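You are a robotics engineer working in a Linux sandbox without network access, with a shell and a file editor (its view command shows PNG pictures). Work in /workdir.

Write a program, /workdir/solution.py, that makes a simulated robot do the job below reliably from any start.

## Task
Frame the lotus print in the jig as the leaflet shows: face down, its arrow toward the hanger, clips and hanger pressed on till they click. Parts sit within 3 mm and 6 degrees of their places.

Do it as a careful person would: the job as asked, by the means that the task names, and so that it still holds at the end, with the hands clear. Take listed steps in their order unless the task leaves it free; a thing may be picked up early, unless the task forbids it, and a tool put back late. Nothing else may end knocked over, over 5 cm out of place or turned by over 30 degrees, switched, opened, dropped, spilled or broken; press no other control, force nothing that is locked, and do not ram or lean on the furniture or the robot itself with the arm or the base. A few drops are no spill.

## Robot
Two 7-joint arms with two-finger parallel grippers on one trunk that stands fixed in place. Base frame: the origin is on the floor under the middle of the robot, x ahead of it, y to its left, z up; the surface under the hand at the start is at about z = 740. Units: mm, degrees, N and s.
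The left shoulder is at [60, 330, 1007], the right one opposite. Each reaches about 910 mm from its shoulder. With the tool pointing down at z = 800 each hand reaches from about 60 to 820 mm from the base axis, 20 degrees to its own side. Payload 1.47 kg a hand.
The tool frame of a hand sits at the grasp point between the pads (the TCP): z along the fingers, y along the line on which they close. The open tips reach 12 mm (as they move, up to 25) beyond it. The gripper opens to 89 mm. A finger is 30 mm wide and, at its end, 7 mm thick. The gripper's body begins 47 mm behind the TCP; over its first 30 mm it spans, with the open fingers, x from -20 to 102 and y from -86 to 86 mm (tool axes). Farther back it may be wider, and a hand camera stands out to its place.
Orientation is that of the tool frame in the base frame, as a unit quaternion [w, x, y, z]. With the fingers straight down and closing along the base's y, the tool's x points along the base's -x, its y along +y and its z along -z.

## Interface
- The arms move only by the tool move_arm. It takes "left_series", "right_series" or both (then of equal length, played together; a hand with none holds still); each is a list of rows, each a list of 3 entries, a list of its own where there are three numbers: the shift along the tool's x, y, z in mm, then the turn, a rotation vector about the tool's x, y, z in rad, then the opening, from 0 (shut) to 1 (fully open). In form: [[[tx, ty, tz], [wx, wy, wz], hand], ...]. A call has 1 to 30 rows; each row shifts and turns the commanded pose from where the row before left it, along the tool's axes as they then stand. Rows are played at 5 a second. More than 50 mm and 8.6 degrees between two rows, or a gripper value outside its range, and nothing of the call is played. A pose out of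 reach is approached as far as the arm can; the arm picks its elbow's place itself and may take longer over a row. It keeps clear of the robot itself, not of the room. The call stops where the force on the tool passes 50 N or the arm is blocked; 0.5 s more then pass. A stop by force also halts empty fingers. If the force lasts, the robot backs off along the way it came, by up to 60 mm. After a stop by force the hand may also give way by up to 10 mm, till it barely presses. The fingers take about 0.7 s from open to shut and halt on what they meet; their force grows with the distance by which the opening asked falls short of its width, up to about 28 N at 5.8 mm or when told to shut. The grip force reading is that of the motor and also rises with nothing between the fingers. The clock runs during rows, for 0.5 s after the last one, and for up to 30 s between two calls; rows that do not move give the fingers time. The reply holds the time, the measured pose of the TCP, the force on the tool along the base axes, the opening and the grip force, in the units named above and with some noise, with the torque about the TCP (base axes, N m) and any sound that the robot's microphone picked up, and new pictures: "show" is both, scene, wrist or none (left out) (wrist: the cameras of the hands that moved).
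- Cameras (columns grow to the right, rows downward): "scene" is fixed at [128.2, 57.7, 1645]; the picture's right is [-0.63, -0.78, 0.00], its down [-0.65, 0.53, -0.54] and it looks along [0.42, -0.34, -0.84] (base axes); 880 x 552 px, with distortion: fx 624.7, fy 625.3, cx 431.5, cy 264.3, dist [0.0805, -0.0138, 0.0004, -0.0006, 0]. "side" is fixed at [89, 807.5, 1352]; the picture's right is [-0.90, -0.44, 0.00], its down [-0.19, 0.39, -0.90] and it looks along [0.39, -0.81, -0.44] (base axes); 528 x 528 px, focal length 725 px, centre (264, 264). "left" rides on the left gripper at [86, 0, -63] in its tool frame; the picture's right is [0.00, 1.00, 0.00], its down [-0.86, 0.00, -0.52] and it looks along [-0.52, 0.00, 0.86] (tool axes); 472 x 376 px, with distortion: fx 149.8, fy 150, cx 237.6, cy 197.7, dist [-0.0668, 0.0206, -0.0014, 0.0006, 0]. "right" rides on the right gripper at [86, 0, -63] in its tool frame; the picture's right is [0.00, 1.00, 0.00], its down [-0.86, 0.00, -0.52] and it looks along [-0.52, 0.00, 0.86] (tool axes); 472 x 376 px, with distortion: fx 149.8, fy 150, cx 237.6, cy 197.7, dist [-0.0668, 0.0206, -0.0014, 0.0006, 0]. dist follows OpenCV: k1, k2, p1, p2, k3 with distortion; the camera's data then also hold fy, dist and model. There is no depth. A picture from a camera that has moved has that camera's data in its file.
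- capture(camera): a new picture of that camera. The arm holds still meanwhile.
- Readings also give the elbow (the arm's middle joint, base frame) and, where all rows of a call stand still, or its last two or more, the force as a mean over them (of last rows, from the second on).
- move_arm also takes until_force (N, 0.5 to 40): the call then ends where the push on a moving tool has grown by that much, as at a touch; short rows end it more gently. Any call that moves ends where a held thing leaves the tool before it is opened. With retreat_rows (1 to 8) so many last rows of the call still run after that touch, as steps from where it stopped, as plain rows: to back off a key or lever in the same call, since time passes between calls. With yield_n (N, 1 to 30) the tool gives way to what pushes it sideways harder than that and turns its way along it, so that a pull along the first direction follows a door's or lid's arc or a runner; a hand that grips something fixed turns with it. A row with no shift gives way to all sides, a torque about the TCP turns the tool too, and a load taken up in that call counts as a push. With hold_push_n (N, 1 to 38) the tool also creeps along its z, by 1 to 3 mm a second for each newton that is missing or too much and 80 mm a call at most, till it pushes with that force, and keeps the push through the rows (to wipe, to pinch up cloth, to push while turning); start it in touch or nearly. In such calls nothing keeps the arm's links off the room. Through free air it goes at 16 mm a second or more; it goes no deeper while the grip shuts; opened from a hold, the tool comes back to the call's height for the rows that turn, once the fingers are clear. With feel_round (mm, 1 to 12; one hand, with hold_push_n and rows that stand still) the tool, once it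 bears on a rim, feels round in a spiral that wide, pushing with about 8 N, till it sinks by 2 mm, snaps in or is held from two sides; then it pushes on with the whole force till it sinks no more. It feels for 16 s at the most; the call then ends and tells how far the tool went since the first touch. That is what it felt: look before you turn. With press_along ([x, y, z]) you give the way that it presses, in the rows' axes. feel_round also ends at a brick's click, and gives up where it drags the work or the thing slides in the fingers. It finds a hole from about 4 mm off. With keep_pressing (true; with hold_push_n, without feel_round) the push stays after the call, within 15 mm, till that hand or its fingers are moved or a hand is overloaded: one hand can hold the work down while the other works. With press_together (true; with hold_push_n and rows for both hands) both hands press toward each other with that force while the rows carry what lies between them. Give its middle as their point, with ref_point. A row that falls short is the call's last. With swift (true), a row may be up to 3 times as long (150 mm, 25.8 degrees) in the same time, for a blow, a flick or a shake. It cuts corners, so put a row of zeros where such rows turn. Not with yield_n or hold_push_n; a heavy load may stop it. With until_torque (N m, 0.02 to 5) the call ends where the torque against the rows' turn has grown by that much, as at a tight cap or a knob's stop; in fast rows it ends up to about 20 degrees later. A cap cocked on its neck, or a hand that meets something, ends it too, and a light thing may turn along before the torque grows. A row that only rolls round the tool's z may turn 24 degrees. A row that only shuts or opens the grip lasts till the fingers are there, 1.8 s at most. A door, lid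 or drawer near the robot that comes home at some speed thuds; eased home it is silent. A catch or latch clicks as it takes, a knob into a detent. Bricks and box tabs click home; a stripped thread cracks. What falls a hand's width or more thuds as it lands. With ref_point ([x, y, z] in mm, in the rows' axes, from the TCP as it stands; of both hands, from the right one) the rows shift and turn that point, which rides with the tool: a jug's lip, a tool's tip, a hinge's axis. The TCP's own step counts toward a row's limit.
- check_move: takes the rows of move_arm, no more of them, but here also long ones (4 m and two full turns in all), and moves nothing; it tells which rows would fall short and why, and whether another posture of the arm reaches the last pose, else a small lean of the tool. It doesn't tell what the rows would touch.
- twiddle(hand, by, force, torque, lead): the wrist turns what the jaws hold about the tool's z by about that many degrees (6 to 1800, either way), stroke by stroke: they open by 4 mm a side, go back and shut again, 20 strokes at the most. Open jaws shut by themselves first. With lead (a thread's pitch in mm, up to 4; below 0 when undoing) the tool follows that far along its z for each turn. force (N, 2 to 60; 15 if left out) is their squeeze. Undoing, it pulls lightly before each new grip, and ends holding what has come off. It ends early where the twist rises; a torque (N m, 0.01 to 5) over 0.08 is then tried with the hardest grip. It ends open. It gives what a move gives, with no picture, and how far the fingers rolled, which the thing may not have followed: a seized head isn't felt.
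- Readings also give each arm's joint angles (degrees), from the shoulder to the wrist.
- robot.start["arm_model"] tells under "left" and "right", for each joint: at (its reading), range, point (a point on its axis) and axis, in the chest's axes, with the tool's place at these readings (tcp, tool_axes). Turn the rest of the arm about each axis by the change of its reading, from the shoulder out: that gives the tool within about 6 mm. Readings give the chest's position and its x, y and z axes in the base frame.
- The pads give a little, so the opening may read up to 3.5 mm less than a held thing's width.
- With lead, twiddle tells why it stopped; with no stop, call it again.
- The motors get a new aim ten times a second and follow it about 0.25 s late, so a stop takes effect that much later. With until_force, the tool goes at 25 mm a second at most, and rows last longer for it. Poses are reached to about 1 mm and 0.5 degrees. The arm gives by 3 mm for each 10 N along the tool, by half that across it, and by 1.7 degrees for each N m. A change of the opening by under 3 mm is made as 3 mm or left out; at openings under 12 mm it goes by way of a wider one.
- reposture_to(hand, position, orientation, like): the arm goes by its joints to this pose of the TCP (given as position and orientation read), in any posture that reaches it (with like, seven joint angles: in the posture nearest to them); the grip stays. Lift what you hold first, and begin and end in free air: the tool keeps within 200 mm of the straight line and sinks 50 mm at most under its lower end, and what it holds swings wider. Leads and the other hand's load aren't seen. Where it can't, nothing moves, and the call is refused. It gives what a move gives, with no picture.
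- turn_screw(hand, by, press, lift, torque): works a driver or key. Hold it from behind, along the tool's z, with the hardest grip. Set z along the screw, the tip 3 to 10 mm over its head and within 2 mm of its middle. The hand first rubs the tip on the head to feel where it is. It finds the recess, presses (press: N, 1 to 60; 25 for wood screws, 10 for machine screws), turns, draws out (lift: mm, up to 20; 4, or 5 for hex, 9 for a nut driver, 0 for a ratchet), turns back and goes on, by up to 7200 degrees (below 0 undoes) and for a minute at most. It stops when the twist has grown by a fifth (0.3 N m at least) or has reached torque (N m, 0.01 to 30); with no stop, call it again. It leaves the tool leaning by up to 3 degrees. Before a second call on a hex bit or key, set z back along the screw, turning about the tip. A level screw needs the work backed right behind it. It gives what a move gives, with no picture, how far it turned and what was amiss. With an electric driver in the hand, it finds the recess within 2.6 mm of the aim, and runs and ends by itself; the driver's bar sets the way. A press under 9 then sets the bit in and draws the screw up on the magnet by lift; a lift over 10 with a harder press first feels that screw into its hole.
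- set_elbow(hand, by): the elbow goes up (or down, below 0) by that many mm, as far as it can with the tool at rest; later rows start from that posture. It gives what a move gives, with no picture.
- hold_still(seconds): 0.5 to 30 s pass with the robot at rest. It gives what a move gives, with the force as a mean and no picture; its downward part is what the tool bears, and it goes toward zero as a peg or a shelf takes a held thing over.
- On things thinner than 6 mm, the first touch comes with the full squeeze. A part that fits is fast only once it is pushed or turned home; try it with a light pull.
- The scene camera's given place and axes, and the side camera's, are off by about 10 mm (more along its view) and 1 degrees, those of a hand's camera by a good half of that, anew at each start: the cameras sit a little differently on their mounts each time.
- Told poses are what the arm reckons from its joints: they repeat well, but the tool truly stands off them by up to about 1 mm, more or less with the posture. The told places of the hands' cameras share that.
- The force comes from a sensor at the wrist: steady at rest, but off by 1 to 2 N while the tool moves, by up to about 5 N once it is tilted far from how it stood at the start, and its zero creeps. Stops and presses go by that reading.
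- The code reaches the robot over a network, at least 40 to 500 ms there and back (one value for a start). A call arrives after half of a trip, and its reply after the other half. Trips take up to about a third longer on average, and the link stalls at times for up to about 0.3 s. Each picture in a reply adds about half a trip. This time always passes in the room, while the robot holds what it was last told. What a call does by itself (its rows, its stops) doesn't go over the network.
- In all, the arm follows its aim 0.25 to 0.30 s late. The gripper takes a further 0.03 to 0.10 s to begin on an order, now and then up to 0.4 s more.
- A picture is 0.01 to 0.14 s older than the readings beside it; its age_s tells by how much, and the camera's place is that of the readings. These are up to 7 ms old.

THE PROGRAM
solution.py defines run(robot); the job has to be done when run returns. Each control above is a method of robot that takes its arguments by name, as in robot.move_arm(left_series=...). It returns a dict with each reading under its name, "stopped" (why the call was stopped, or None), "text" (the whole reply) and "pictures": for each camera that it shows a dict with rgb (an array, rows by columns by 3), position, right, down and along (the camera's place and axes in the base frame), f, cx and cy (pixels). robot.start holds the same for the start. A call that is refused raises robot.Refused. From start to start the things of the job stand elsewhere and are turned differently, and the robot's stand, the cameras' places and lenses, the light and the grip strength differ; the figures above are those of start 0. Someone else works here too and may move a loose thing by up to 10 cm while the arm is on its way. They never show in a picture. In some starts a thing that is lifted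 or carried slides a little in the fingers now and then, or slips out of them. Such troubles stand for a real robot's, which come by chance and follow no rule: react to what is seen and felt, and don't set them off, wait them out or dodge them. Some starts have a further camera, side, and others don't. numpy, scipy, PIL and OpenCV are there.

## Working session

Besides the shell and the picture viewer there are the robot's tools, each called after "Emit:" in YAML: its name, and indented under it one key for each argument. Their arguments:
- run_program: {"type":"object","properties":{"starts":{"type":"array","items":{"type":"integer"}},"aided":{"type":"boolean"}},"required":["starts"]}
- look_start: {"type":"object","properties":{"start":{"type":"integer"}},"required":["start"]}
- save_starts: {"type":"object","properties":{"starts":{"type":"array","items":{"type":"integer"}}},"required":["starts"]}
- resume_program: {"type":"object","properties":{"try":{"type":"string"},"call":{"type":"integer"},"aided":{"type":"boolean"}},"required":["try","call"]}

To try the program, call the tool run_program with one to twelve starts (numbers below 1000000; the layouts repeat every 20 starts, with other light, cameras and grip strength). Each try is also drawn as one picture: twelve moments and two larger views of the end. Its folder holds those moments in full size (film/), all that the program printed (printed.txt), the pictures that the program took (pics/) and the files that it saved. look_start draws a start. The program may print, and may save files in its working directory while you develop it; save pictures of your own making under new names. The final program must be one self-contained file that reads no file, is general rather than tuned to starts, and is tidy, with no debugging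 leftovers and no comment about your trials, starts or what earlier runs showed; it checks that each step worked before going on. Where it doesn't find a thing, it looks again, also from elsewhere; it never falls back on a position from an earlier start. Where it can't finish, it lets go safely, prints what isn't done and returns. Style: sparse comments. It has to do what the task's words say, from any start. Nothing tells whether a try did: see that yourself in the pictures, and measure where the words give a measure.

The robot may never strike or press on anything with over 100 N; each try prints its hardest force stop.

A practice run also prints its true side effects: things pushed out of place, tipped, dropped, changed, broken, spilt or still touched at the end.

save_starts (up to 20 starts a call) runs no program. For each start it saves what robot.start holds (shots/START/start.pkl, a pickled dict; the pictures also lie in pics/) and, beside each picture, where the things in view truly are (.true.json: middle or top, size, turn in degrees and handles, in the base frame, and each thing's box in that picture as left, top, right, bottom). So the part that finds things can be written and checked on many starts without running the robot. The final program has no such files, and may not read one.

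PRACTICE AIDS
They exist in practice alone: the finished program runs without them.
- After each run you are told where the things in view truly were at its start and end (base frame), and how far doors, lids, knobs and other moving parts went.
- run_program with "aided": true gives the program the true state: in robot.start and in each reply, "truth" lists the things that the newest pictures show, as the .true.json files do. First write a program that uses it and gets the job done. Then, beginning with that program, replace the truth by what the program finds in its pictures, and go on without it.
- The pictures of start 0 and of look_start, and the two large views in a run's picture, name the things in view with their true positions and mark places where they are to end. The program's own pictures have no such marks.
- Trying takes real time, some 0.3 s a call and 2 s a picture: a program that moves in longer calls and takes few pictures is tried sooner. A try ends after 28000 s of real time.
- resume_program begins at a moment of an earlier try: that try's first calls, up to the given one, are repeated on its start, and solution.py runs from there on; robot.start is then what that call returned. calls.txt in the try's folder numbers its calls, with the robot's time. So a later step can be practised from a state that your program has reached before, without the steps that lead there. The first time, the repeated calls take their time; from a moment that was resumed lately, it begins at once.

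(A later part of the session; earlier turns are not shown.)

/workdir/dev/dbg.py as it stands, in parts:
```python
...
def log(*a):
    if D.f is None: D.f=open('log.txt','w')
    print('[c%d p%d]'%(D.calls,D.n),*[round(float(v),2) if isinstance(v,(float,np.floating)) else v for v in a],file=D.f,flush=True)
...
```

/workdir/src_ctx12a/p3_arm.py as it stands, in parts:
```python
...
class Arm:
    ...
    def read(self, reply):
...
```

```bash
cd /workdir && grep -E "^(20[6-9]|21[0-9]) " runs/022_start80/moves.txt | cut -c1-200; grep -E "slid|sheet corner|\] rack|take (mount|pane|print|backing)" runs/022_start80/log.txt | cut -c1-170 | head -30
cat > dev/t95.py <<'EOF'
import re,glob,sys
for d in sorted(glob.glob('runs/02[0-2]_start*')):
    L=open(d+'/log.txt').read().split('\n')
    M={}
    for l in open(d+'/moves.txt'):
        m=re.match(r'(\d+) move_arm (\d+) (\{.*?\}) t .* F (\[.*?\]) M (\[.*?\])',l)
        if m: M[int(m[1])]=(int(m[2]),m[3],m[4],m[5])
    out=[]
    for i,l in enumerate(L):
        m=re.match(r'\[c(\d+) p\d+\] sheet corner (\w+) \[(.*?)\]',l)
        if m:
            # previous slid
            for k in range(i,0,-1):
                s=re.match(r'\[c(\d+) p\d+\] slid '+m[2],L[k])
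                if s: break
            if not s: continue
            c=int(s[1])
            f=M.get(c+1)
            out.append('%s F%s z%.1f'%(m[2][:3],f and f[2].replace(' ',''),float(m[3].split()[2])))
    print(d[5:],' | '.join(out))
EOF
python3 dev/t95.py
```

```text
206 move_arm 6 {'swift': True} t 462.2 [490.5, -293.0, 806.5] w 0.0 22.1 F [-0.6, -0.1, 0.0] M [0.04, -0.07, 0.02] J [  0   9   5 136  -1  35   6] E [ 155 -326 1289]   2.5s
207 move_arm 20 {'until_force': 2.0} t 466.4 [491.7, -293.0, 784.6] w 0.0 21.7 F [0.1, -0.6, 0.9] M [0.03, 0.01, 0.02] J [  0  12   5 136  -2  31   6] E [ 172 -325 1283] STOP stopped in row 18 (right 
208 move_arm 2 {} t 467.7 [492.4, -292.6, 844.8] w 0.0 22.1 F [-0.2, -0.3, -0.2] M [0.06, -0.02, 0.01] J [  0   4   5 134  -1  42   5] E [ 132 -325 1296]   1.9s
209 move_arm 5 {'show': 'wrist', 'swift': True} t 469.3 [683.6, -425.6, 929.4] w 44.5 0.0 F [-0.3, -0.2, 0.2] M [0.04, -0.03, 0.01] J [-8 34  0 76  0 70 -9] E [ 265 -361 1221]   3.0s
210 move_arm 2 {} t 470.6 [683.3, -422.7, 904.9] w 44.5 0.0 F [-0.1, -0.3, 0.1] M [0.05, 0.0, 0.0] J [-8 35  0 79  0 66 -9] E [ 268 -361 1218]   1.3s
211 move_arm 8 {'until_force': 4} t 472.8 [682.9, -425.0, 887.1] w 44.5 0.1 F [-0.1, -0.2, -0.3] M [0.05, 0.0, 0.01] J [-8 35  0 81  0 64 -8] E [ 270 -361 1216]   2.4s
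212 move_arm 2 {} t 474.7 [682.9, -424.9, 887.1] w 2.0 24.4 F [-0.1, -0.2, -0.3] M [0.04, 0.01, 0.01] J [-8 35  0 81  0 64 -8] E [ 270 -361 1216]   3.9s
213 move_arm 24 {'until_force': 4} t 480.2 [585.2, -424.5, 901.9] w 2.0 24.5 F [-0.3, 0.0, -0.2] M [0.02, -0.03, 0.01] J [-10  16  -1 108   0  56 -10] E [ 187 -352 1275]   8.8s
214 move_arm 9 {} t 482.6 [584.7, -335.9, 893.7] w 2.3 24.2 F [-1.0, -2.9, 0.0] M [0.14, 0.26, -0.01] J [ 13  21  -1 106 -37  67  32] E [ 208 -296 1263]   6.5s
215 move_arm 6 {'show': 'wrist', 'swift': False} t 484.5 [522.4, -207.6, 905.8] w 2.0 24.0 F [0.4, -0.6, 0.1] M [0.12, 0.07, -0.02] J [ 24  12   6 116 -39  68  48] E [ 161 -279 1282]   5.7s
216 move_arm 2 {} t 485.7 [522.2, -209.0, 890.3] w 2.0 23.6 F [0.2, -0.5, 0.1] M [0.09, 0.04, 0.01] J [ 24  13   6 117 -40  66  49] E [ 165 -277 1280]   2.3s
217 move_arm 20 {'until_force': 1.5} t 488.1 [522.7, -208.7, 883.4] w 2.0 24.2 F [0.4, -0.2, 0.6] M [0.08, 0.07, -0.01] J [ 24  14   6 118 -40  65  50] E [ 169 -276 1279] STOP stopped in row 9 (right 
218 move_arm 2 {} t 489.1 [522.5, -208.8, 885.5] w 2.0 24.5 F [0.1, -0.5, 0.1] M [0.09, 0.03, 0.0] J [ 24  14   6 117 -40  66  49] E [ 169 -276 1279]   2.0s
219 move_arm 25 {'until_force': 1.5} t 492.1 [516.0, -208.8, 885.5] w 2.0 24.4 F [1.4, -0.6, 0.0] M [0.12, -0.1, 0.11] J [ 24  13   6 119 -40  65  50] E [ 164 -278 1281] STOP stopped in row 12 (right 
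[c14 p8] rack (557.7 -512.7 747.8 y0.0 t0.0) (557.4 -513.9 747.8 y0.1 t0.0) 0.83
[c24 p18] rack [-0.51 -0.42  0.01] 0.7 2727.0
[c145 p51] rack [1.26 0.2  0.  ] 0.72 437.0
[c148 p51] take mount 2.0 2.0 [ 0.12 -0.18  0.02] [-0.2 -0.5  0.4]
[c149 p51] slid mount 88 87.8 [-0.5 -0.6 -0.3]
[c153 p52] rack [-0.2   0.43  0.  ] 0.81 408.0
[c156 p52] take backing 4.0 4.4 [-0.36  0.39  0.39] [-0.2 -0.3  0.1]
[c157 p52] slid backing 88 88.1 [-0.5 -0.9 -0.7]
[c161 p53] rack [-0.6  -1.35  0.  ] 0.83 367.0
[c182 p58] rack [0.66 1.4  0.  ] 0.77 348.0
[c185 p58] take pane 3.0 2.9 [-0.5  -0.07 -0.54] [-0.1 -0.3  0.1]
[c186 p58] slid pane -104.0 -104.9 [-0.2 -0.9 -0.7]
[c191 p59] sheet corner pane [-0.18  0.82  0.87] [0.5 0.  0. ] [0.05, 0.12, -0.02]
[c209 p61] rack [-1.31 -0.36  0.  ] 0.82 379.0
[c212 p61] take mount 2.0 2.0 [ 0.02 -0.69  0.71] [-0.1 -0.2 -0.3]
[c213 p61] slid mount -10 -9.9 [-0.3  0.  -0.2]
[c217 p62] sheet corner mount [0.68 0.42 3.07] [ 0.4 -0.2  0.6] [0.08, 0.07, -0.01]
020_start60 pan F[-0.9,0.6,-1.3] z1.2 | mou F[-0.8,0.4,-0.5] z0.1 | pri F[-1.0,0.7,-0.9] z-0.1 | bac F[-1.3,0.8,-1.1] z0.8
020_start61 pan F[0.7,-0.2,-1.3] z0.7 | mou F[0.7,-0.7,-0.2] z0.2 | pri F[0.5,-0.5,-0.8] z-0.1 | bac F[0.6,-1.3,-0.6] z1.0
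020_start62 pan F[0.5,0.4,-1.4] z1.3 | mou F[0.3,0.7,-0.8] z0.5 | pri F[0.3,0.1,-1.1] z-0.4 | bac F[0.2,0.4,-1.3] z1.1
020_start63 pan F[-0.4,-1.4,-0.9] z1.3 | mou F[0.1,-1.7,0.0] z0.4 | pri F[-0.5,-1.9,0.0] z0.0 | bac F[-0.2,-1.8,-1.0] z0.8
020_start64 pan F[0.3,-0.3,-0.8] z0.9 | mou F[0.1,0.1,-0.4] z0.4 | pri F[0.4,0.4,-0.7] z-0.3 | bac F[0.3,0.4,-1.0] z1.1
020_start65 pan F[-0.4,1.2,-1.2] z0.9 | mou F[-0.6,1.2,-0.5] z-0.2 | pri F[-0.7,1.3,-0.6] z0.3 | bac F[-0.6,1.3,-1.1] z1.3
020_start66 pan F[0.9,0.7,-2.3] z1.3 | mou F[1.0,0.1,-1.0] z1.3 | pri F[0.6,0.2,-1.8] z0.6 | bac F[0.4,0.5,-2.7] z0.7
020_start67 pan F[0.3,0.5,-1.2] z1.3 | mou F[0.5,0.4,-0.4] z0.4 | pri F[0.3,1.0,-0.6] z-0.2 | bac F[0.0,1.1,-1.0] z1.0
020_start68 pan F[0.8,0.2,-0.9] z0.2 | mou F[0.8,0.2,-0.7] z-0.1 | pri F[0.6,0.2,-0.7] z0.3 | bac F[0.4,-0.1,-1.1] z0.9
020_start69 pan F[-0.2,-0.6,-0.7] z1.1 | mou F[-0.4,-0.8,0.0] z1.0 | pri F[-0.4,-0.8,-0.3] z0.1 | bac F[-0.3,-0.9,-0.7] z1.5
020_start70 pan F[0.1,0.5,-0.7] z1.3 | mou F[-0.2,0.1,0.1] z0.1 | pri F[0.0,0.4,0.1] z-0.2 | bac F[0.4,0.2,-0.2] z0.7
020_start71 pan F[0.6,0.5,-0.1] z0.2 | mou F[0.6,0.4,0.7] z0.3 | pri F[0.2,0.1,0.3] z0.1 | bac F[0.3,0.4,0.3] z1.1
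021_start72 pan F[-4.4,-4.3,1.4] z5.7 | mou F[-1.7,-0.8,-1.0] z0.0 | pri F[-2.2,-0.6,-0.6] z-8.8 | bac F[-2.1,-0.3,-0.8] z1.1
021_start73 pan F[0.1,0.1,-1.3] z1.3 | mou F[0.2,0.4,-1.0] z0.0 | pri F[-0.1,0.5,-1.3] z0.9 | bac F[-0.1,0.5,-1.6] z0.6
021_start74 pan F[-0.6,-0.9,-1.2] z0.8 | mou F[-0.6,-0.8,-0.4] z0.5 | pri F[-0.3,-0.7,-0.8] z0.1 | bac F[-0.6,-0.9,-1.1] z0.8
021_start75 pan F[-0.1,-0.6,-0.9] z0.8 | mou F[0.7,-0.5,0.0] z0.3 | pri F[0.2,-0.3,0.4] z1.0 | bac F[-0.1,-0.2,-0.2] z1.2
021_start76 pan F[0.3,-0.3,-0.2] z1.1 | mou F[0.5,-0.1,0.2] z0.9 | pri F[0.5,-0.1,-0.3] z-0.3 | bac F[0.3,0.1,-0.4] z0.2
021_start77 pan F[0.4,-0.1,-0.6] z1.7 | mou F[-0.2,-0.1,0.2] z0.7 | pri F[-0.1,-0.5,-0.1] z0.5 | bac F[0.6,0.1,-0.5] z1.7
021_start78 pan F[-1.2,0.4,-1.1] z1.1 | mou F[-1.4,0.8,-0.5] z0.3 | pri F[-1.9,0.4,-0.4] z0.1 | bac F[-1.5,0.6,-0.8] z2.1
021_start79 pan F[0.6,0.1,-1.1] z1.0 | mou F[0.6,0.0,-0.8] z0.2 | pri F[0.6,0.3,-1.1] z-0.4 | bac F[0.1,0.1,-1.2] z0.7
021_start80 
021_start81 pan F[0.2,-0.4,-0.5] z0.7 | mou F[-0.6,-0.2,-0.5] z0.6 | pri F[-0.1,-0.5,-0.1] z0.0 | bac F[-0.4,-1.1,-0.8] z0.9
021_start83 pan F[-0.4,-0.2,-1.0] z0.8 | mou F[-0.4,-1.0,0.2] z0.0 | pri F[-0.2,-0.6,-0.1] z-0.3 | bac F[0.1,-1.1,-0.5] z0.9
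021_start85 pan F[0.1,-0.8,-1.3] z1.0 | mou F[0.2,-0.9,-0.4] z-0.3 | pri F[0.5,-0.6,-0.6] z-0.1 | bac F[0.3,-0.6,-1.3] z0.5
022_start72 pan F[-1.5,-1.0,-1.0] z1.2 | mou F[-1.8,-0.4,-0.7] z0.5 | pri F[-2.1,-0.4,-0.8] z0.1 | bac F[-2.2,-0.4,-1.0] z1.0
022_start78 pan F[-0.9,-0.2,-0.7] z1.5 | mou F[-0.6,-0.1,-0.4] z0.2 | pri F[-0.9,0.1,-0.3] z0.6 | bac F[-1.3,0.1,-0.7] z0.4
022_start80 pan F[0.3,-0.4,-0.9] z0.9 | mou F[-1.0,-2.9,0.0] z3.1
022_start81 pan F[-0.5,-0.1,-1.1] z0.9 | mou F[-0.9,-0.4,0.0] z0.3 | pri F[0.2,-0.6,-0.5] z-0.3 | bac F[-0.4,-0.7,-0.5] z0.7
022_start82 pan F[0.4,-0.4,-0.9] z0.8 | mou F[0.6,0.1,0.2] z7.6
022_start83 pan F[0.3,-0.1,-1.2] z0.6 | mou F[0.1,-0.3,-0.3] z0.7 | pri F[-0.1,-2.0,-3.0] z0.4 | bac F[0.0,-0.3,-0.7] z0.7
022_start84 pan F[0.3,0.1,-1.2] z1.0 | mou F[-0.2,0.2,-0.2] z0.4 | pri F[0.1,0.0,-0.4] z0.8 | bac F[-0.1,0.4,-0.5] z0.6
022_start86 pan F[-0.9,-0.6,-0.7] z1.6 | mou F[-0.8,-0.5,0.3] z0.3 | pri F[-0.8,-0.3,0.6] z0.2 | bac F[-1.1,-0.5,-0.4] z1.2
022_start87 pan F[-0.5,0.4,-0.8] z1.3 | mou F[0.0,0.0,-0.6] z0.3 | pri F[-0.2,-0.5,-0.5] z0.2 | bac F[-0.1,0.1,-1.6] z0.8
022_start88 pan F[0.0,0.2,-0.2] z1.0 | mou F[0.1,-0.3,0.0] z0.2 | pri F[0.3,0.2,0.3] z0.2 | bac F[0.3,-0.3,-0.1] z1.3
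022_start89 pan F[-0.5,0.2,-0.9] z0.9 | mou F[-0.3,0.3,-0.3] z0.2 | pri F[-0.6,0.5,-0.7] z0.1 | bac F[-0.4,0.2,-0.9] z1.3
022_start90 pan F[-0.1,0.2,-1.4] z0.6 | mou F[0.5,0.1,-0.6] z0.1 | pri F[0.3,0.4,-0.5] z0.1 | bac F[0.2,0.7,-1.0] z0.3
```

```bash
cd /workdir && grep -n -A45 "take mount" runs/022_start82/log.txt | grep -v "^[0-9]*- *File\|^[0-9]*-    \|Traceback" | cut -c1-190 | tail -50
```

```text
111-[c151 p49] slid pane -103.7 -102.9 [ 0.2 -0.2 -0.6]
112-[c154 p50] jig [-0.46  0.32  0.  ] 0.94 145.0
113-[c156 p50] sheet corner pane [ 0.89 -0.65  0.77] [0.6 0.3 0.1] [0.03, 0.13, -0.04]
114-[c158 p50] sheet wall True [ 2.01 -0.11  2.89] [ 1.3 -0.3 -0.7] [0.08, -0.01, 0.06]
115-[c160 p50] sheet level True 0.11 [1.7  0.73 2.11] [ 0.2 -0.1 -0.8] [0.01, 0.03, -0.02]
116-[c162 p50] sheet foot True [ 0.49 -1.78  2.23] [ 0.4  0.4 -0.8] [0.08, 0.04, -0.07]
117-[c168 p51] jig [ 0.58 -0.39 -0.  ] 0.91 111.0
118-[c172 p51] sheet heights pane [0.89 0.79] 0.77 False
119-[c172 p51] CKPT mount 172
120-[c174 p52] rack [-0.89  0.6   0.  ] 0.82 448.0
121:[c177 p52] take mount 2.0 2.1 [ 0.05 -0.05  0.4 ] [ 0.1 -0.8  0.1]
122-[c178 p52] slid mount -10 -9.7 [-0.2 -0.4 -0.1]
123-[c180 p53] jig [-0.52  0.14 -0.  ] 0.91 151.0
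124-[c182 p53] sheet corner mount [ 0.96 -0.06  7.64] [ 0.8 -0.1 -0.3] [0.01, 0.11, -0.06]
125-[c184 p53] sheet wall True [-1.67  0.65  9.84] [ 1.7 -0.1 -0.2] [0.03, -0.06, 0.06]
126-[c186 p53] sheet level True 3.24 [-1.64 -0.    9.13] [ 1.8 -0.4 -0.2] [0.05, -0.17, 0.14]
127-[c188 p53] sheet foot True [-2.02  7.17 10.55] [ 2.2 -0.4 -0.1] [0.03, -0.15, 0.12]
128-[c194 p54] jig [ 0.17 -0.3   0.  ] 0.93 112.0
129-[c198 p54] sheet heights mount [8.3  0.29] 0.23 False
136-<run_path>.Lost: the mount does not lie flat in the rebate
137-
138-[c202 p57] jig [0.26 0.33 0.  ] 0.88 129.0
139-[c202 p57] sheet fits mount [0.92 0.92 0.92 0.92 0.92] ['(607.9 -284.2 765.3 y1.2 t3.9)', '(607.9 -284.2 765.3 y1.2 t3.9)', '(607.9 -284.2 765.3 y1.2 t4.0)']
140-[c202 p57] sheet found mount (-0.5 5.6 13.2 y1.2 t4.0) (-58.0 126.3 13.7 y1.1 t86.0) 0
141-[c202 p57] fallen sheet [-0.54  5.55  6.15] None
142-[c205 p57] shoved (606.3 -207.9 792.6 y1.2 t180.0) 0.08 [0.23 0.64 1.28] [-0.1 -0.6  0.5]
143-[c210 p60] jig [ 0.03 -0.19  0.  ] 0.93 127.0
144-[c210 p60] sheet fits mount [0.93 0.93 0.93 0.93 0.93] ['(608.0 -287.0 765.7 y1.2 t3.5)', '(608.0 -287.0 765.7 y1.2 t3.5)', '(608.0 -287.0 765.7 y1.2 t3.5)']
145-[c210 p60] sheet found mount (-0.5 2.9 13.5 y1.2 t3.5) (-58.0 123.4 14.6 y1.1 t86.5) 0
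146-[c210 p60] fallen sheet [-0.53  2.88  6.54] None
147-[c213 p60] shoved (606.3 -210.7 792.6 y1.2 t180.0) 0.19 [0.86 0.31 1.29] [-0.1  0.6  2.4]
148-[c218 p63] jig [ 0.17 -0.07  0.  ] 0.91 129.0
149-[c218 p63] sheet fits mount [0.93 0.93 0.93 0.93 0.93] ['(608.0 -288.4 765.8 y1.1 t3.4)', '(608.0 -288.4 765.8 y1.1 t3.4)', '(608.0 -288.4 765.8 y1.1 t3.4)']
150-[c218 p63] sheet found mount (-0.7 1.7 13.7 y1.0 t3.4) (-58.1 122.0 14.9 y1.0 t86.6) 0
151-[c218 p63] fallen sheet [-0.7   1.61  6.66] None
152-[c221 p63] shoved (505.4 -252.4 792.9 y-88.9 t180.0) -0.45 [0.22 0.18 0.65] [ 0.  -0.5 -0.2]
153-[c226 p66] jig [-0.23  0.05  0.  ] 0.89 130.0
154-[c226 p66] sheet fits mount [0.93 0.93 0.93 0.93 0.93] ['(607.8 -288.2 765.8 y1.0 t3.4)', '(607.8 -288.2 765.8 y1.0 t3.4)', '(607.8 -288.2 765.8 y1.0 t3.4)']
155-[c226 p66] sheet found mount (-0.6 1.7 13.6 y1.0 t3.4) (-58.3 122.2 14.9 y0.9 t86.6) 0
156-[c226 p66] fallen sheet [-0.64  1.69  6.65] None
157-[c229 p66] shoved (709.3 -264.3 792.8 y91.0 t180.0) -0.18 [ 0.1  -0.15 -0.28] [ 0.4 -0.4  0. ]
158-[c234 p69] jig [0.25 0.05 0.  ] 0.88 127.0
159-[c234 p69] sheet fits mount [0.94 0.94 0.94 0.94 0.94] ['(607.9 -288.3 765.7 y1.1 t3.5)', '(607.9 -288.3 765.7 y1.1 t3.5)', '(607.9 -288.3 765.7 y1.1 t3.5)']
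160-[c234 p69] sheet found mount (-0.8 1.6 13.6 y1.0 t3.5) (-58.2 122.1 14.7 y1.0 t86.5) 0
161-[c234 p69] fallen sheet [-0.83  1.58  6.58] None
162-[c237 p69] shoved (505.6 -268.1 792.9 y-88.9 t180.0) -0.05 [-0.25 -0.22 -0.65] [ 0.1 -0.2 -0.1]
163-[c242 p72] jig [-0.07  0.03  0.  ] 0.91 132.0
164-[c242 p72] sheet fits mount [0.93 0.93 0.93 0.93 0.93] ['(608.0 -288.4 765.8 y1.0 t3.5)', '(608.0 -288.4 765.7 y1.0 t3.5)', '(608.0 -288.4 765.8 y1.0 t3.4)']
165-[c242 p72] sheet found mount (-0.7 1.5 13.6 y1.0 t3.5) (-58.2 122.0 14.8 y0.9 t86.6) 0
166-[c242 p72] fallen sheet [-0.69  1.47  6.6 ] None
```

```bash
cd /workdir && cat dev/dbg.py; cat build.py; cat dev/drop.py dev/r8.py; cat dev/lib.py | head -60
```

```text
import pickle, time, traceback, os
np.set_printoptions(suppress=True, linewidth=200, precision=2)
RESUME=None
class D: tag=''; n=0; calls=0; f=None; t0=time.time(); robot=None; truth={}
def log(*a):
    if D.f is None: D.f=open('log.txt','w')
    print('[c%d p%d]'%(D.calls,D.n),*[round(float(v),2) if isinstance(v,(float,np.floating)) else v for v in a],file=D.f,flush=True)
def P(T): return '(%.1f %.1f %.1f y%.1f t%.1f)'%(*T[:3,3],yaw_of(T),tilt_of(T))
class Spy:
    def __init__(s,robot):
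        s._r=robot; s.start=robot.start; s.Refused=robot.Refused; D.cf=open('moves.txt','w')
    def __getattr__(s,name):
        f=getattr(s._r,name)
        def g(**kw):
            t=time.time(); D.calls+=1; r=f(**kw)
            if 'right_position' in r:
                o={k:v for k,v in kw.items() if not k.endswith('series')}
                extra={k:v for k,v in r.items() if not k.startswith(('left','right','chest')) and k not in('text','pictures','truth','stopped','time_s')}
                print(D.calls,name,len(kw.get('right_series',[])),o,'t',r['time_s'],r['right_position'],'w',r['right_grip_width'],r['right_finger_force'],'F',r['right_ft_force'],'M',r['right_moment'],'J',np.round(r['right_joint angles']).astype(int),'E',np.round(r['right_elbow']).astype(int),'STOP '+str(r['stopped']) if r['stopped'] else '',extra or '','%.1fs'%(time.time()-t),file=D.cf,flush=True)
            if D.calls==3 or 'click' in r.get('text','') or kw.get('feel_round'): print('   TEXT',[l for l in r['text'].splitlines() if not l.startswith(('left','right','chest','truth'))][:6] if D.calls>3 else '',file=D.cf,flush=True)
            if r.get('truth'): D.truth=r['truth']
            return r
        return g
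_vi=View.__init__
def _view_init(self,picture,reading,width,lens):
    _vi(self,picture,reading,width,lens); self.n=D.n
    os.makedirs('views',exist_ok=True); pickle.dump((dict(picture),width,D.tag,D.truth,reading,_state()),open('views/%03d.pkl'%D.n,'wb')); D.n+=1
View.__init__=_view_init

D.job=None
def _state():
    j=D.job
    if j is None: return None
    f=lambda t:(t.kind,t.T.copy(),None if t.in_hand is None else t.in_hand.copy())
    import inspect
    return dict(front=j.front,jig=j.jig,rack=j.rack,board=j.board,lens=dict(j.arm.lens),standing=dict(j.standing),room=dict(j.room),loose=[f(t) for t in j.loose],seated={k:(t.kind,s) for k,(t,s) in j.seated.items()},held=f(j.arm.held) if j.arm.held else None,stack=[q.function for q in inspect.stack(0)[2:9]][::-1])
_ji=Bench.__init__
def _job_init(self,robot):
    cv2.setNumThreads(1); _ji(self,Spy(robot)); D.job=self
Bench.__init__=_job_init

_play=Arm.play
def _play2(self,poses,settle=0,look=False,**o):
    poses=list(poses); r=_play(self,poses,settle,look,**o)
    if poses and not self.reply['stopped']: print('   ERR',D.calls,settle,(self.pose-poses[-1])[:3,3].round(2),rotvec_of(inv(poses[-1])@self.pose).round(2),file=D.cf)
    return r
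Arm.play=_play2
def ckpt(job,name):
    st=_state(); st['calls']=D.calls+getattr(D,'base',0); st['asked']=job.arm.asked
    os.makedirs('ckpt',exist_ok=True); pickle.dump(st,open('ckpt/%s.pkl'%name.replace(' ','_'),'wb')); log('CKPT',name,st['calls'])
def _thing(k,T=None,ih=None):
    t=Thing(k,PARTS[k] if k in PARTS else SHEETS[k] if k in SHEETS else BARS[LONG if k=='long bar' else SHORT],T); t.in_hand=ih; return t
def restore(job,path):
    st=pickle.load(open(path,'rb')); job.jig,job.rack,job.board,job.standing=st['jig'],st['rack'],st['board'],st['standing']
    job.room={k:min(v,88) for k,v in st['room'].items()}; job.arm.lens.update(st['lens']); job.loose=[_thing(*a) for a in st['loose']]; job.seated={k:(_thing(kind,job.jig@s),s) for k,(kind,s) in st['seated'].items()}
    job.front=st.get('front',job.rack[0,3]-199); job.arm.asked=st['asked']; D.base=st['calls']
def truth(*names):
    T=D.truth['things'] if isinstance(D.truth,dict) else D.truth
    return [(t['name'],t['centre'],t['yaw'],t['tilt']) for t in T if any(n in t['name'] for n in names)]
import sys,glob,re
mode=sys.argv[1] if len(sys.argv)>1 else 'dev'
src=''.join(open(f).read() for f in sorted(glob.glob('/workdir/src/p*.py')))
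if mode=='final':
    src=''.join(l for l in src.splitlines(True) if not l.rstrip().endswith('#dbg')).rstrip()+'\n'
else:
    src+='\n'+open('/workdir/dev/dbg.py').read()
    for f in sys.argv[2:]: src+='\n'+open(f).read()
compile(src,'solution.py','exec'); open('/workdir/solution.py','w').write(src); print(mode,len(src.splitlines()),'lines')
DROPS={}
_play3=Arm.play
def _play4(self,poses,settle=0,look=False,**o):
    poses=list(poses); h=self.held; j=D.job
    if h and DROPS.get(h.kind) and h.kind not in j.standing and poses:
        ys=[(inv(j.rack)@T@h.in_hand)[1,3] for T in poses]
        k=next((i for i,y in enumerate(ys) if y>DROPS[h.kind][0]),None)
        if k is not None:
            DROPS[h.kind].pop(0); o.pop('until_force',None)
            rows=rows_for(self.pose,poses[:k+3]+poses[:k+3][-1:]*2,0.0)
            for r in rows[k:]: r[2]=(h.grip+9)/WIDE
            self.held=None; self.call('move_arm',right_series=rows[:30],**o); self.asked=0; _play3(self,[],1)
            h.T=self.pose@h.in_hand; log('DROPPED',h.kind,P(inv(j.rack)@h.T))
            raise Lost(h,'was dropped')
    return _play3(self,poses,settle,look,**o)
Arm.play=_play4
_fs=Bench.find_sheet
def _fs2(self,sheet):
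    try: _fs(self,sheet)
    finally:
        if D.truth: log('TRUTH',truth(sheet.kind if sheet.kind!='pane' else 'pane'),'mine',sheet.middle)
Bench.find_sheet=_fs2
_run=run
def run(robot):
    rng=np.random.default_rng(int(sum(robot.start['right_position'])*10)+int(robot.start['pictures']['right']['rgb'].sum()))
    for n in LAYERS: DROPS[n]=[float(rng.uniform(SLOTS[n]-3,215))] if rng.random()<0.55 else []
    log('DROPS',DROPS)
    _run(robot)
import glob,pickle,sys,time,json,os
for _f in sorted(glob.glob('/workdir/src/p*.py')): exec(compile(open(_f).read(),_f,'exec'))
from mont import montage,crop
np.set_printoptions(suppress=True,linewidth=170,precision=2)
def overlay(v,items,box=None,s=4,col=(0,255,255),cam=False,gamma=1,creases=False,others=()):
    items=items if cam else [(b,v.seen(T)) for b,T in items]
    oth=[(b,v.seen(T)) for b,T in others]
    pts=[v.outline(b,T,items[:i]+items[i+1:]+oth,1.2,creases)[1] for i,(b,T) in enumerate(items)]
    pts=np.concatenate(pts) if pts else np.zeros((0,2))
    x0,y0,x1,y1=box if box is not None else (0,0,472,376)
    x0=min(max(x0,0),460);y0=min(max(y0,0),366); x1=max(x1,x0+5); y1=max(y1,y0+5)
    im=cv2.resize((255*(v.image.clip(0,255)/255.)**gamma).astype(np.uint8)[y0:y1,x0:x1],None,fx=s,fy=s,interpolation=cv2.INTER_CUBIC)
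    for a,b in (pts-[x0,y0]+0.5)*s-0.5:
        if 0<=b<im.shape[0]-1 and 0<=a<im.shape[1]-1: im[int(round(b)),int(round(a))]=col
    return np.ascontiguousarray(im[::-1,::-1])
def around(v,p,r):
    a,b=v.project(np.array(p,float)).astype(int); return (a-r,b-r,a+r,b+r)
def label(im,t,y=12):
    im=np.ascontiguousarray(im); cv2.putText(im,str(t),(2,y),0,0.45,(255,255,0),1); return im
def load(run,lens=None,tags=None):
    lens0=lens; lens=lens or newlens(); out=[]
    for f in sorted(glob.glob(glob.glob('/workdir/runs/'+run)[0]+'/views/*.pkl')):
        p,w,tag,truth,*more=pickle.load(open(f,'rb'))
        if tags and not tag.startswith(tuple(tags)): continue
        v=View(p,more[0] if more else None,w,lens)
        if not more: v.reading=v.told@inv(shift(-1.9,0,3.7)@MOUNT if run.endswith('t13') else MOUNT)
        v.state=more[1] if len(more)>1 else None
        if v.state: v.lens=v.state['lens'] if lens0 is None else lens; tag=tag+'/'.join(v.state['stack'][-5:-1])
        v.tag=tag; v.truth=truth; v.n=int(os.path.basename(f)[:3]); out.append(v)
    return out
def up(v,s=1): return label(crop(v.rgb,(0,0,472,376),s),'%d %s'%(v.n,v.tag))
def P(T): return '(%.1f %.1f %.1f y%.1f t%.1f)'%(*T[:3,3],yaw_of(T),tilt_of(T))
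def log(*a): print(*[round(float(v),2) if isinstance(v,(float,np.floating)) else v for v in a])
def tr(v,n): return [t for t in v.truth if n in t['name']]
cv2.setNumThreads(1)
def newlens(): return {'told':MOUNT.copy(),'mount':MOUNT,'gain':np.ones(3,np.float32)}
def scatter(sets,xr,yr,n=420,step=(0.2,0.2)):
    im=np.full((n,n,3),255,np.uint8); px=lambda x:int((x-xr[0])/(xr[1]-xr[0])*n); py=lambda y:int(n-(y-yr[0])/(yr[1]-yr[0])*n)
    for x in np.arange(xr[0],xr[1],step[0]): cv2.line(im,(px(x),0),(px(x),n),(220,)*3); cv2.putText(im,'%.3g'%round(x,3),(px(x),n-3),0,0.35,(0,0,0))
    for y in np.arange(yr[0],yr[1],step[1]): cv2.line(im,(0,py(y)),(n,py(y)),(220,)*3); cv2.putText(im,'%.3g'%round(y,3),(0,py(y)),0,0.35,(0,0,0))
    for Q,col in sets:
        for x,y in Q:
            if 0<=px(x)<n and 0<=py(y)<n: im[py(y),px(x)]=col
    return im
def job(st):
    j=Job.__new__(Job); j.arm=Arm.__new__(Arm); j.arm.held=None; j.arm.failed=[]; j.front=st.get('front',0)
    j.jig,j.rack,j.board,j.standing,j.room=st['jig'],st['rack'],st['board'],dict(st['standing']),dict(st['room'])
    def th(k,T): return Thing(k,PARTS[k] if k in PARTS else SHEETS[k] if k in SHEETS else BARS[LONG if k=='long bar' else SHORT],T)
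    j.loose=[th(*a[:2]) for a in st['loose']]; j.seated={k:(th(kind,j.jig@s),s) for k,(kind,s) in st['seated'].items()}
    return j
def TT(v,*names):
    T=v.truth['things'] if isinstance(v.truth,dict) else v.truth
    return [(t['name'],t['centre'],t['yaw'],t['tilt']) for t in T if any(n in t['name'] for n in names)]
```

```bash
cd /workdir && grep -E "^(18[0-9]|19[0-9]|20[0-9]|21[0-4]) " runs/022_start82/moves.txt | cut -c1-150; sed -n 195,262p src/p4_find.py
```

```text
180 move_arm 6 {'show': 'wrist', 'swift': False} t 455.2 [572.5, -260.1, 904.6] w 2.1 20.8 F [0.5, 0.0, -0.1] M [0.02, 0.07, -0.03] J [ 21  16   0 112
181 move_arm 2 {} t 456.6 [573.1, -259.2, 891.0] w 2.1 20.4 F [0.1, -0.2, -0.1] M [0.04, 0.03, 0.01] J [ 22  17   0 113 -42  62  42] E [ 186 -280 1272
182 move_arm 20 {'until_force': 1.5} t 458.4 [572.5, -259.5, 887.9] w 2.1 20.1 F [0.8, -0.1, -0.3] M [0.01, 0.11, -0.06] J [ 22  17   0 113 -42  61  4
183 move_arm 2 {} t 459.7 [573.1, -259.4, 889.7] w 2.1 20.5 F [0.1, -0.3, -0.2] M [0.05, 0.02, 0.01] J [ 21  18   0 112 -41  62  42] E [ 189 -280 1271
184 move_arm 26 {'until_force': 1.5} t 464.2 [561.1, -259.3, 890.0] w 2.1 20.1 F [1.7, -0.1, -0.2] M [0.03, -0.06, 0.06] J [ 22  15   0 115 -41  62  4
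185 move_arm 3 {} t 465.6 [574.6, -262.8, 884.5] w 2.1 20.0 F [2.2, 0.1, 0.6] M [0.04, -0.07, 0.08] J [ 21  21   0 107 -37  67  39] E [ 203 -276 1262]
186 move_arm 20 {'until_force': 1.2} t 467.2 [577.0, -263.0, 884.4] w 2.1 20.2 F [1.8, -0.4, -0.2] M [0.05, -0.17, 0.14] J [ 21  22   0 106 -37  68  3
187 move_arm 2 {} t 468.5 [575.2, -262.5, 886.1] w 2.1 20.5 F [3.3, -0.1, -0.2] M [0.0, -0.18, 0.15] J [ 21  21   0 106 -37  68  39] E [ 205 -275 1261
188 move_arm 22 {'until_force': 1.5} t 470.4 [576.0, -265.2, 885.7] w 2.1 20.3 F [2.2, -0.4, -0.1] M [0.03, -0.15, 0.12] J [ 21  22   0 106 -37  68  3
189 move_arm 2 {} t 471.9 [574.7, -264.7, 885.7] w 14.0 0.1 F [0.5, 0.0, -0.1] M [0.01, 0.07, -0.03] J [ 21  21   0 106 -37  68  39] E [ 205 -275 1261
190 move_arm 2 {} t 473.4 [574.7, -264.7, 885.8] w 26.0 0.3 F [0.3, -0.1, 0.2] M [0.03, 0.05, -0.01] J [ 21  21   0 106 -37  68  39] E [ 205 -275 1261
191 move_arm 2 {} t 474.9 [574.9, -264.9, 884.6] w 40.0 0.0 F [0.3, -0.1, -0.2] M [-0.01, 0.05, -0.02] J [ 21  21   0 106 -37  68  39] E [ 206 -275 12
192 move_arm 17 {} t 479.1 [575.1, -215.3, 809.1] w 40.0 0.0 F [0.4, -0.3, -0.4] M [0.02, 0.05, -0.02] J [ 24  32   1 103 -38  64  47] E [ 242 -247 12
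193 move_arm 2 {} t 480.4 [574.5, -215.2, 839.6] w 40.0 0.0 F [0.5, 0.3, -0.5] M [-0.07, 0.07, -0.04] J [ 24  29   1 103 -37  67  45] E [ 230 -252 123
194 move_arm 4 {'show': 'wrist', 'swift': True} t 482.1 [521.7, -289.9, 888.3] w 0.0 19.3 F [0.0, -0.5, -0.4] M [0.06, 0.0, 0.01] J [  2   4   3 125  
195 move_arm 5 {'swift': True} t 484.2 [674.2, -236.2, 807.2] w 0.0 19.5 F [-0.1, -0.1, -0.3] M [0.01, -0.02, 0.01] J [ 6 39  4 88 -2 52 10] E [ 285 -
196 move_arm 19 {'until_force': 2.0} t 487.5 [674.6, -236.1, 793.8] w 0.0 19.2 F [-0.1, -0.5, 0.2] M [0.07, -0.01, 0.01] J [ 6 41  4 88 -2 51 10] E [ 
197 move_arm 4 {'swift': True} t 489.2 [541.2, -342.7, 806.2] w 0.0 19.5 F [0.2, -0.5, -0.3] M [0.07, 0.03, 0.01] J [ -3  16   2 126  -1  38  -1] E [ 
198 move_arm 18 {'until_force': 2.0} t 493.2 [543.4, -344.2, 785.8] w 0.0 19.1 F [0.2, -0.6, 0.5] M [0.08, 0.04, 0.02] J [ -3  19   2 125  -1  36  -1]
199 move_arm 4 {} t 494.9 [543.1, -344.7, 821.0] w 0.0 19.0 F [0.2, -0.4, -0.2] M [0.06, 0.03, 0.01] J [ -4  15   2 125  -1  41  -1] E [ 185 -336 1277
200 move_arm 4 {'show': 'wrist', 'swift': True} t 496.6 [588.7, -398.2, 941.1] w 88.9 0.0 F [0.0, -0.4, -0.2] M [0.05, 0.0, 0.02] J [ -2   7  -4 116  
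201 move_arm 4 {'show': 'wrist', 'swift': True} t 498.5 [583.7, -298.7, 939.7] w 88.9 0.0 F [-0.2, -0.5, -0.3] M [0.08, -0.04, 0.03] J [  1   5   2 11
202 move_arm 4 {'show': 'wrist', 'swift': True} t 500.3 [586.5, -200.2, 940.9] w 88.9 0.1 F [0.2, -0.6, -0.3] M [0.1, 0.01, 0.03] J [  5   9   9 114  
203 move_arm 4 {'swift': True} t 508.6 [606.0, -207.8, 812.6] w 0.0 19.4 F [0.3, -0.2, -0.4] M [0.03, 0.03, 0.0] J [  9  28   4 106  -2  46  13] E [ 2
204 move_arm 19 {'until_force': 1.5} t 513.2 [606.4, -207.5, 792.3] w 0.0 19.1 F [0.2, -0.7, -0.1] M [0.11, 0.0, 0.01] J [  9  30   4 106  -3  44  14]
205 move_arm 11 {'until_force': 4} t 516.4 [606.9, -223.6, 793.9] w 0.0 19.4 F [-0.1, -0.6, 0.5] M [0.04, -0.04, 0.02] J [  8  29   4 107  -3  43  12]
206 move_arm 1 {} t 517.5 [606.8, -220.6, 794.4] w 0.0 19.2 F [0.4, -0.5, 0.1] M [0.05, 0.04, 0.01] J [  8  29   4 107  -3  43  12] E [ 247 -301 1236]
207 move_arm 4 {} t 519.1 [607.2, -220.6, 824.4] w 0.0 19.3 F [0.4, -0.5, 0.1] M [0.08, 0.06, 0.01] J [  8  26   4 106  -2  47  12] E [ 235 -303 1246]
208 move_arm 5 {'show': 'wrist', 'swift': True} t 521.0 [588.7, -402.8, 940.6] w 88.9 0.1 F [-0.1, -0.4, 0.0] M [0.08, -0.03, 0.02] J [  0   7  -7 115
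209 move_arm 4 {'show': 'wrist', 'swift': True} t 522.9 [584.7, -302.3, 940.6] w 88.9 0.1 F [-0.1, -0.1, -0.2] M [0.02, -0.03, 0.02] J [  4   5  -1 11
210 move_arm 4 {'show': 'wrist', 'swift': True} t 524.8 [587.3, -205.0, 940.2] w 88.9 0.0 F [0.1, -0.6, -0.2] M [0.1, 0.0, 0.03] J [  7   8   6 114   
211 move_arm 4 {'swift': True} t 533.6 [605.3, -211.0, 812.5] w 0.0 19.1 F [0.1, -0.2, -0.2] M [0.04, 0.02, 0.01] J [ 11  28   2 106  -1  46  12] E [ 
212 move_arm 19 {'until_force': 1.5} t 538.3 [606.6, -210.8, 792.4] w 0.0 19.3 F [0.1, -0.2, 0.4] M [0.04, 0.04, 0.01] J [ 11  30   2 106  -1  44  12]
213 move_arm 9 {'until_force': 4} t 541.0 [607.5, -224.2, 793.9] w 0.0 19.2 F [-0.1, 0.6, 2.4] M [0.1, -0.03, 0.01] J [ 10  30   1 107  -1  43  10] E 
214 move_arm 1 {} t 542.0 [606.8, -224.0, 794.0] w 0.0 19.4 F [0.5, -1.8, 2.5] M [0.02, -0.02, 0.0] J [ 10  29   1 107  -1  43  11] E [ 247 -296 1237]
        hit, near = 0.9 * ramp(-off, -0.7, -0.3), ramp(-off, -1.1, -0.7)
        dipped = ramp(np.percentile(np.array(dabs)[:, 2], 70) - z, 0.2, 0.45)
        belief *= hit + 0.002 if z < bottom else (1 - hit) * (dipped * (0.25 + near) + (1 - dipped) * (1 - 0.5 * near))
    return spots[np.unravel_index(cv2.GaussianBlur(belief, (0, 0), 3.5).argmax(), belief.shape)]


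def sheet_pose(rack, name, slid=0.0):
    return rack @ shift(SHEET_X + slid, SLOTS[name])


def fit_rack(views, rack, sheets, scene=(), radii=(7, 5, 3, 2, 1.5, 1.2)):
    """Refits the rack; sheets tells how far each sheet in it has been slid along its rails."""
    opaque = [name for name in sheets if name != "pane"]

    def model(x, view):
        T = view.seen(nudge(rack, x))
        return [(PLATE, T)] + [(SHEETS[name], sheet_pose(T, name, sheets[name] + slid) @ turn(X * lean))
                               for name, (slid, lean) in zip(opaque, x[6:].reshape(-1, 2))]

    x, share, tried = fit(views, model, [6, 6, 0.01, 0.01, 0.01, 3] + [0.5, 1.5] * len(opaque), scene, radii, 4)
    return nudge(rack, x), share @ tried / max(tried.sum(), 1), tried.sum()


def room_behind(views, rack, name, scene):
    """How far a sheet can slide back over table that is seen to be bare."""
    points = grid(rack @ shift(0, SLOTS[name], -PLATE_HEIGHT), (176, 262), (-10, 11), 2)
    bare = top_view(views, lambda a, b, light: ramp(-a, 0.04, 0.1), points, scene).mean(1) > 0.5
    return min(173 + 2 * np.r_[bare, False].argmin() - SHEET_X - SHEET_HALF, 88)


def table_front(views, rack):
    """The x at which the table ends before the rack."""
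    points = grid(shift(*rack[:2, 3], rack[2, 3] - PLATE_HEIGHT), (-330, -165), (-150, 200), 3)[::-1]
    bare = top_view(views, lambda a, b, light: ramp(-a, 0.06, 0.1), points, unseen=0.5).mean(1)
    return points[np.cumsum(bare - 0.3).argmax(), 0, 0]


def find_rack(views, jig, sheets):
    points = grid(shift(*jig[:2, 3], jig[2, 3] - JIG_FLOOR + PLATE_HEIGHT), (-330, 360), (-600, -40), 3)
    layers = [view.sample(ramp(chroma(view.image)[0], -0.09, -0.03), points) for view in views]
    layer = np.nan_to_num(np.fmin.reduce(layers), nan=0.3)
    layer[JIG_BASE.distance(jig, points) < 2] = 0
    outline = np.array(rect(-159, 159, -124, 124))
    best = match_outline(layer, points, outline, range(-30, 31, 3), 15)[0][1]
    for start in nearby(best, 6):
        rack, share, _ = fit_rack(views, start, sheets)
        log('rack', P(start), P(rack), share)  #dbg
        if share > 0.6:
            return rack
    return None


# A sheet's colour when it lies and when it stands, and how much it covers.
SHEET_LOOKS = {"pane": ((128, 148, 156), (128, 148, 156), 0.48), "mount": ((200, 200, 170), (118, 108, 83), 1),
               "print": ((210, 218, 218), (150, 152, 150), 1), "backing": ((172, 146, 102), (101, 80, 51), 1)}


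def sheet_evidence(views, name, poses, reach, scene):
    """For each pose of a sheet, how well the colours on the two sides of its edges, a reach from them, tell of it."""
    rim = np.array([apply(E, [(x, 0, side * reach) for side in (-1, 1)]) for E, half in SHEET_EDGES for x in np.arange(9 - half, half - 8, 10)])
    inside = grid(turn(X * 90), (-60, 61), (33, 94), 30)
    rim, inside = (points.reshape(-1, 3) @ np.swapaxes(poses[:, :3, :3], 1, 2) + poses[:, None, :3, 3] for points in (rim, inside))
    lit, shaded, cover = SHEET_LOOKS[name]
    colour = shaded + abs(poses[:, None, 2, 1:2]) * np.subtract(lit, shaded)

    def differ(first, second):
        ratios = np.log((first + 6) / (second + 6))
        return np.sqrt((np.diff(ratios) ** 2).sum(-1) + (0.2 * ratios.mean(-1)) ** 2)
```

```bash
cd /workdir && cat > dev/t96.py <<'EOF'
import re,glob,sys,numpy as np
R={k:[] for k in ('corner','wall','level','foot','heights')}
for d in sorted(glob.glob(sys.argv[1])):
    for l in open(d+'/log.txt'):
        m=re.match(r'\[c(\d+) p\d+\] sheet (corner|wall|level|foot|heights) (\w+) ([-\d.]+ )?\[(.*?)\]',l)
        if m:
            v=[float(x) for x in m[5].split()]
            R[m[2]].append((dict(corner=lambda:v[2],wall=lambda:v[0],level=lambda:float(m[4]),foot=lambda:v[1],heights=lambda:max(v))[m[2]](),d[5:],m[1],m[3]))
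for k,v in R.items():
    a=np.array([x[0] for x in v]); print(k,len(a),np.percentile(a,[1,10,50,90,99]).round(2)); v.sort(); print('   low',v[:3]); print('   high',v[-6:])
EOF
python3 dev/t96.py 'runs/02[0-2]_start*'
```

```text
corner 136 [-0.42 -0.06  0.64  1.28  4.8 ]
   low [(-8.76, '021_start72', '298', 'print'), (-0.43, '020_start62', '320', 'print'), (-0.4, '021_start79', '286', 'print')]
   high [(1.68, '021_start77', '205', 'pane'), (1.69, '021_start77', '285', 'backing'), (2.14, '021_start78', '622', 'backing'), (3.07, '022_start80', '217', 'mount'), (5.73, '021_start72', '244', 'pane'), (7.64, '022_start82', '182', 'mount')]
wall 136 [-3.13 -1.23  0.6   2.2   6.87]
   low [(-9.73, '021_start72', '300', 'False'), (-3.7, '021_start72', '272', 'True'), (-2.06, '022_start87', '507', 'True')]
   high [(3.96, '021_start75', '298', 'True'), (4.03, '021_start78', '624', 'True'), (5.67, '022_start84', '236', 'True'), (6.54, '022_start83', '251', 'True'), (7.05, '021_start72', '246', 'True'), (8.62, '022_start83', '279', 'True')]
level 136 [-1.04 -0.52 -0.16  1.65  3.41]
   low [(-4.7, '021_start72', '302', 'True'), (-1.1, '021_start74', '294', 'True'), (-0.92, '020_start62', '350', 'True')]
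   high [(2.64, '021_start77', '263', 'True'), (3.24, '022_start82', '186', 'True'), (3.24, '022_start83', '281', 'True'), (3.38, '022_start90', '193', 'True'), (3.43, '022_start86', '265', 'True'), (3.55, '020_start65', '222', 'True')]
foot 136 [-2.88 -1.74  5.57  9.46 12.04]
   low [(-3.08, '022_start86', '267', 'True'), (-2.92, '022_start90', '195', 'True'), (-2.82, '021_start72', '276', 'True')]
   high [(10.55, '022_start84', '212', 'True'), (11.18, '022_start84', '186', 'True'), (11.47, '020_start68', '188', 'True'), (11.95, '021_start74', '216', 'True'), (12.09, '020_start69', '292', 'True'), (12.51, '021_start81', '250', 'True')]
heights 138 [-0.38 -0.12  0.28  1.39 10.05]
   low [(-0.5, '020_start65', '262', 'print'), (-0.41, '021_start78', '612', 'print'), (-0.33, '020_start65', '234', 'mount')]
   high [(1.5, '020_start67', '313', 'pane'), (1.69, '020_start63', '209', 'pane'), (1.71, '021_start85', '228', 'pane'), (8.3, '022_start82', '198', 'mount'), (11.08, '021_start72', '314', 'print'), (11.18, '022_start81', '194', 'pane')]
```

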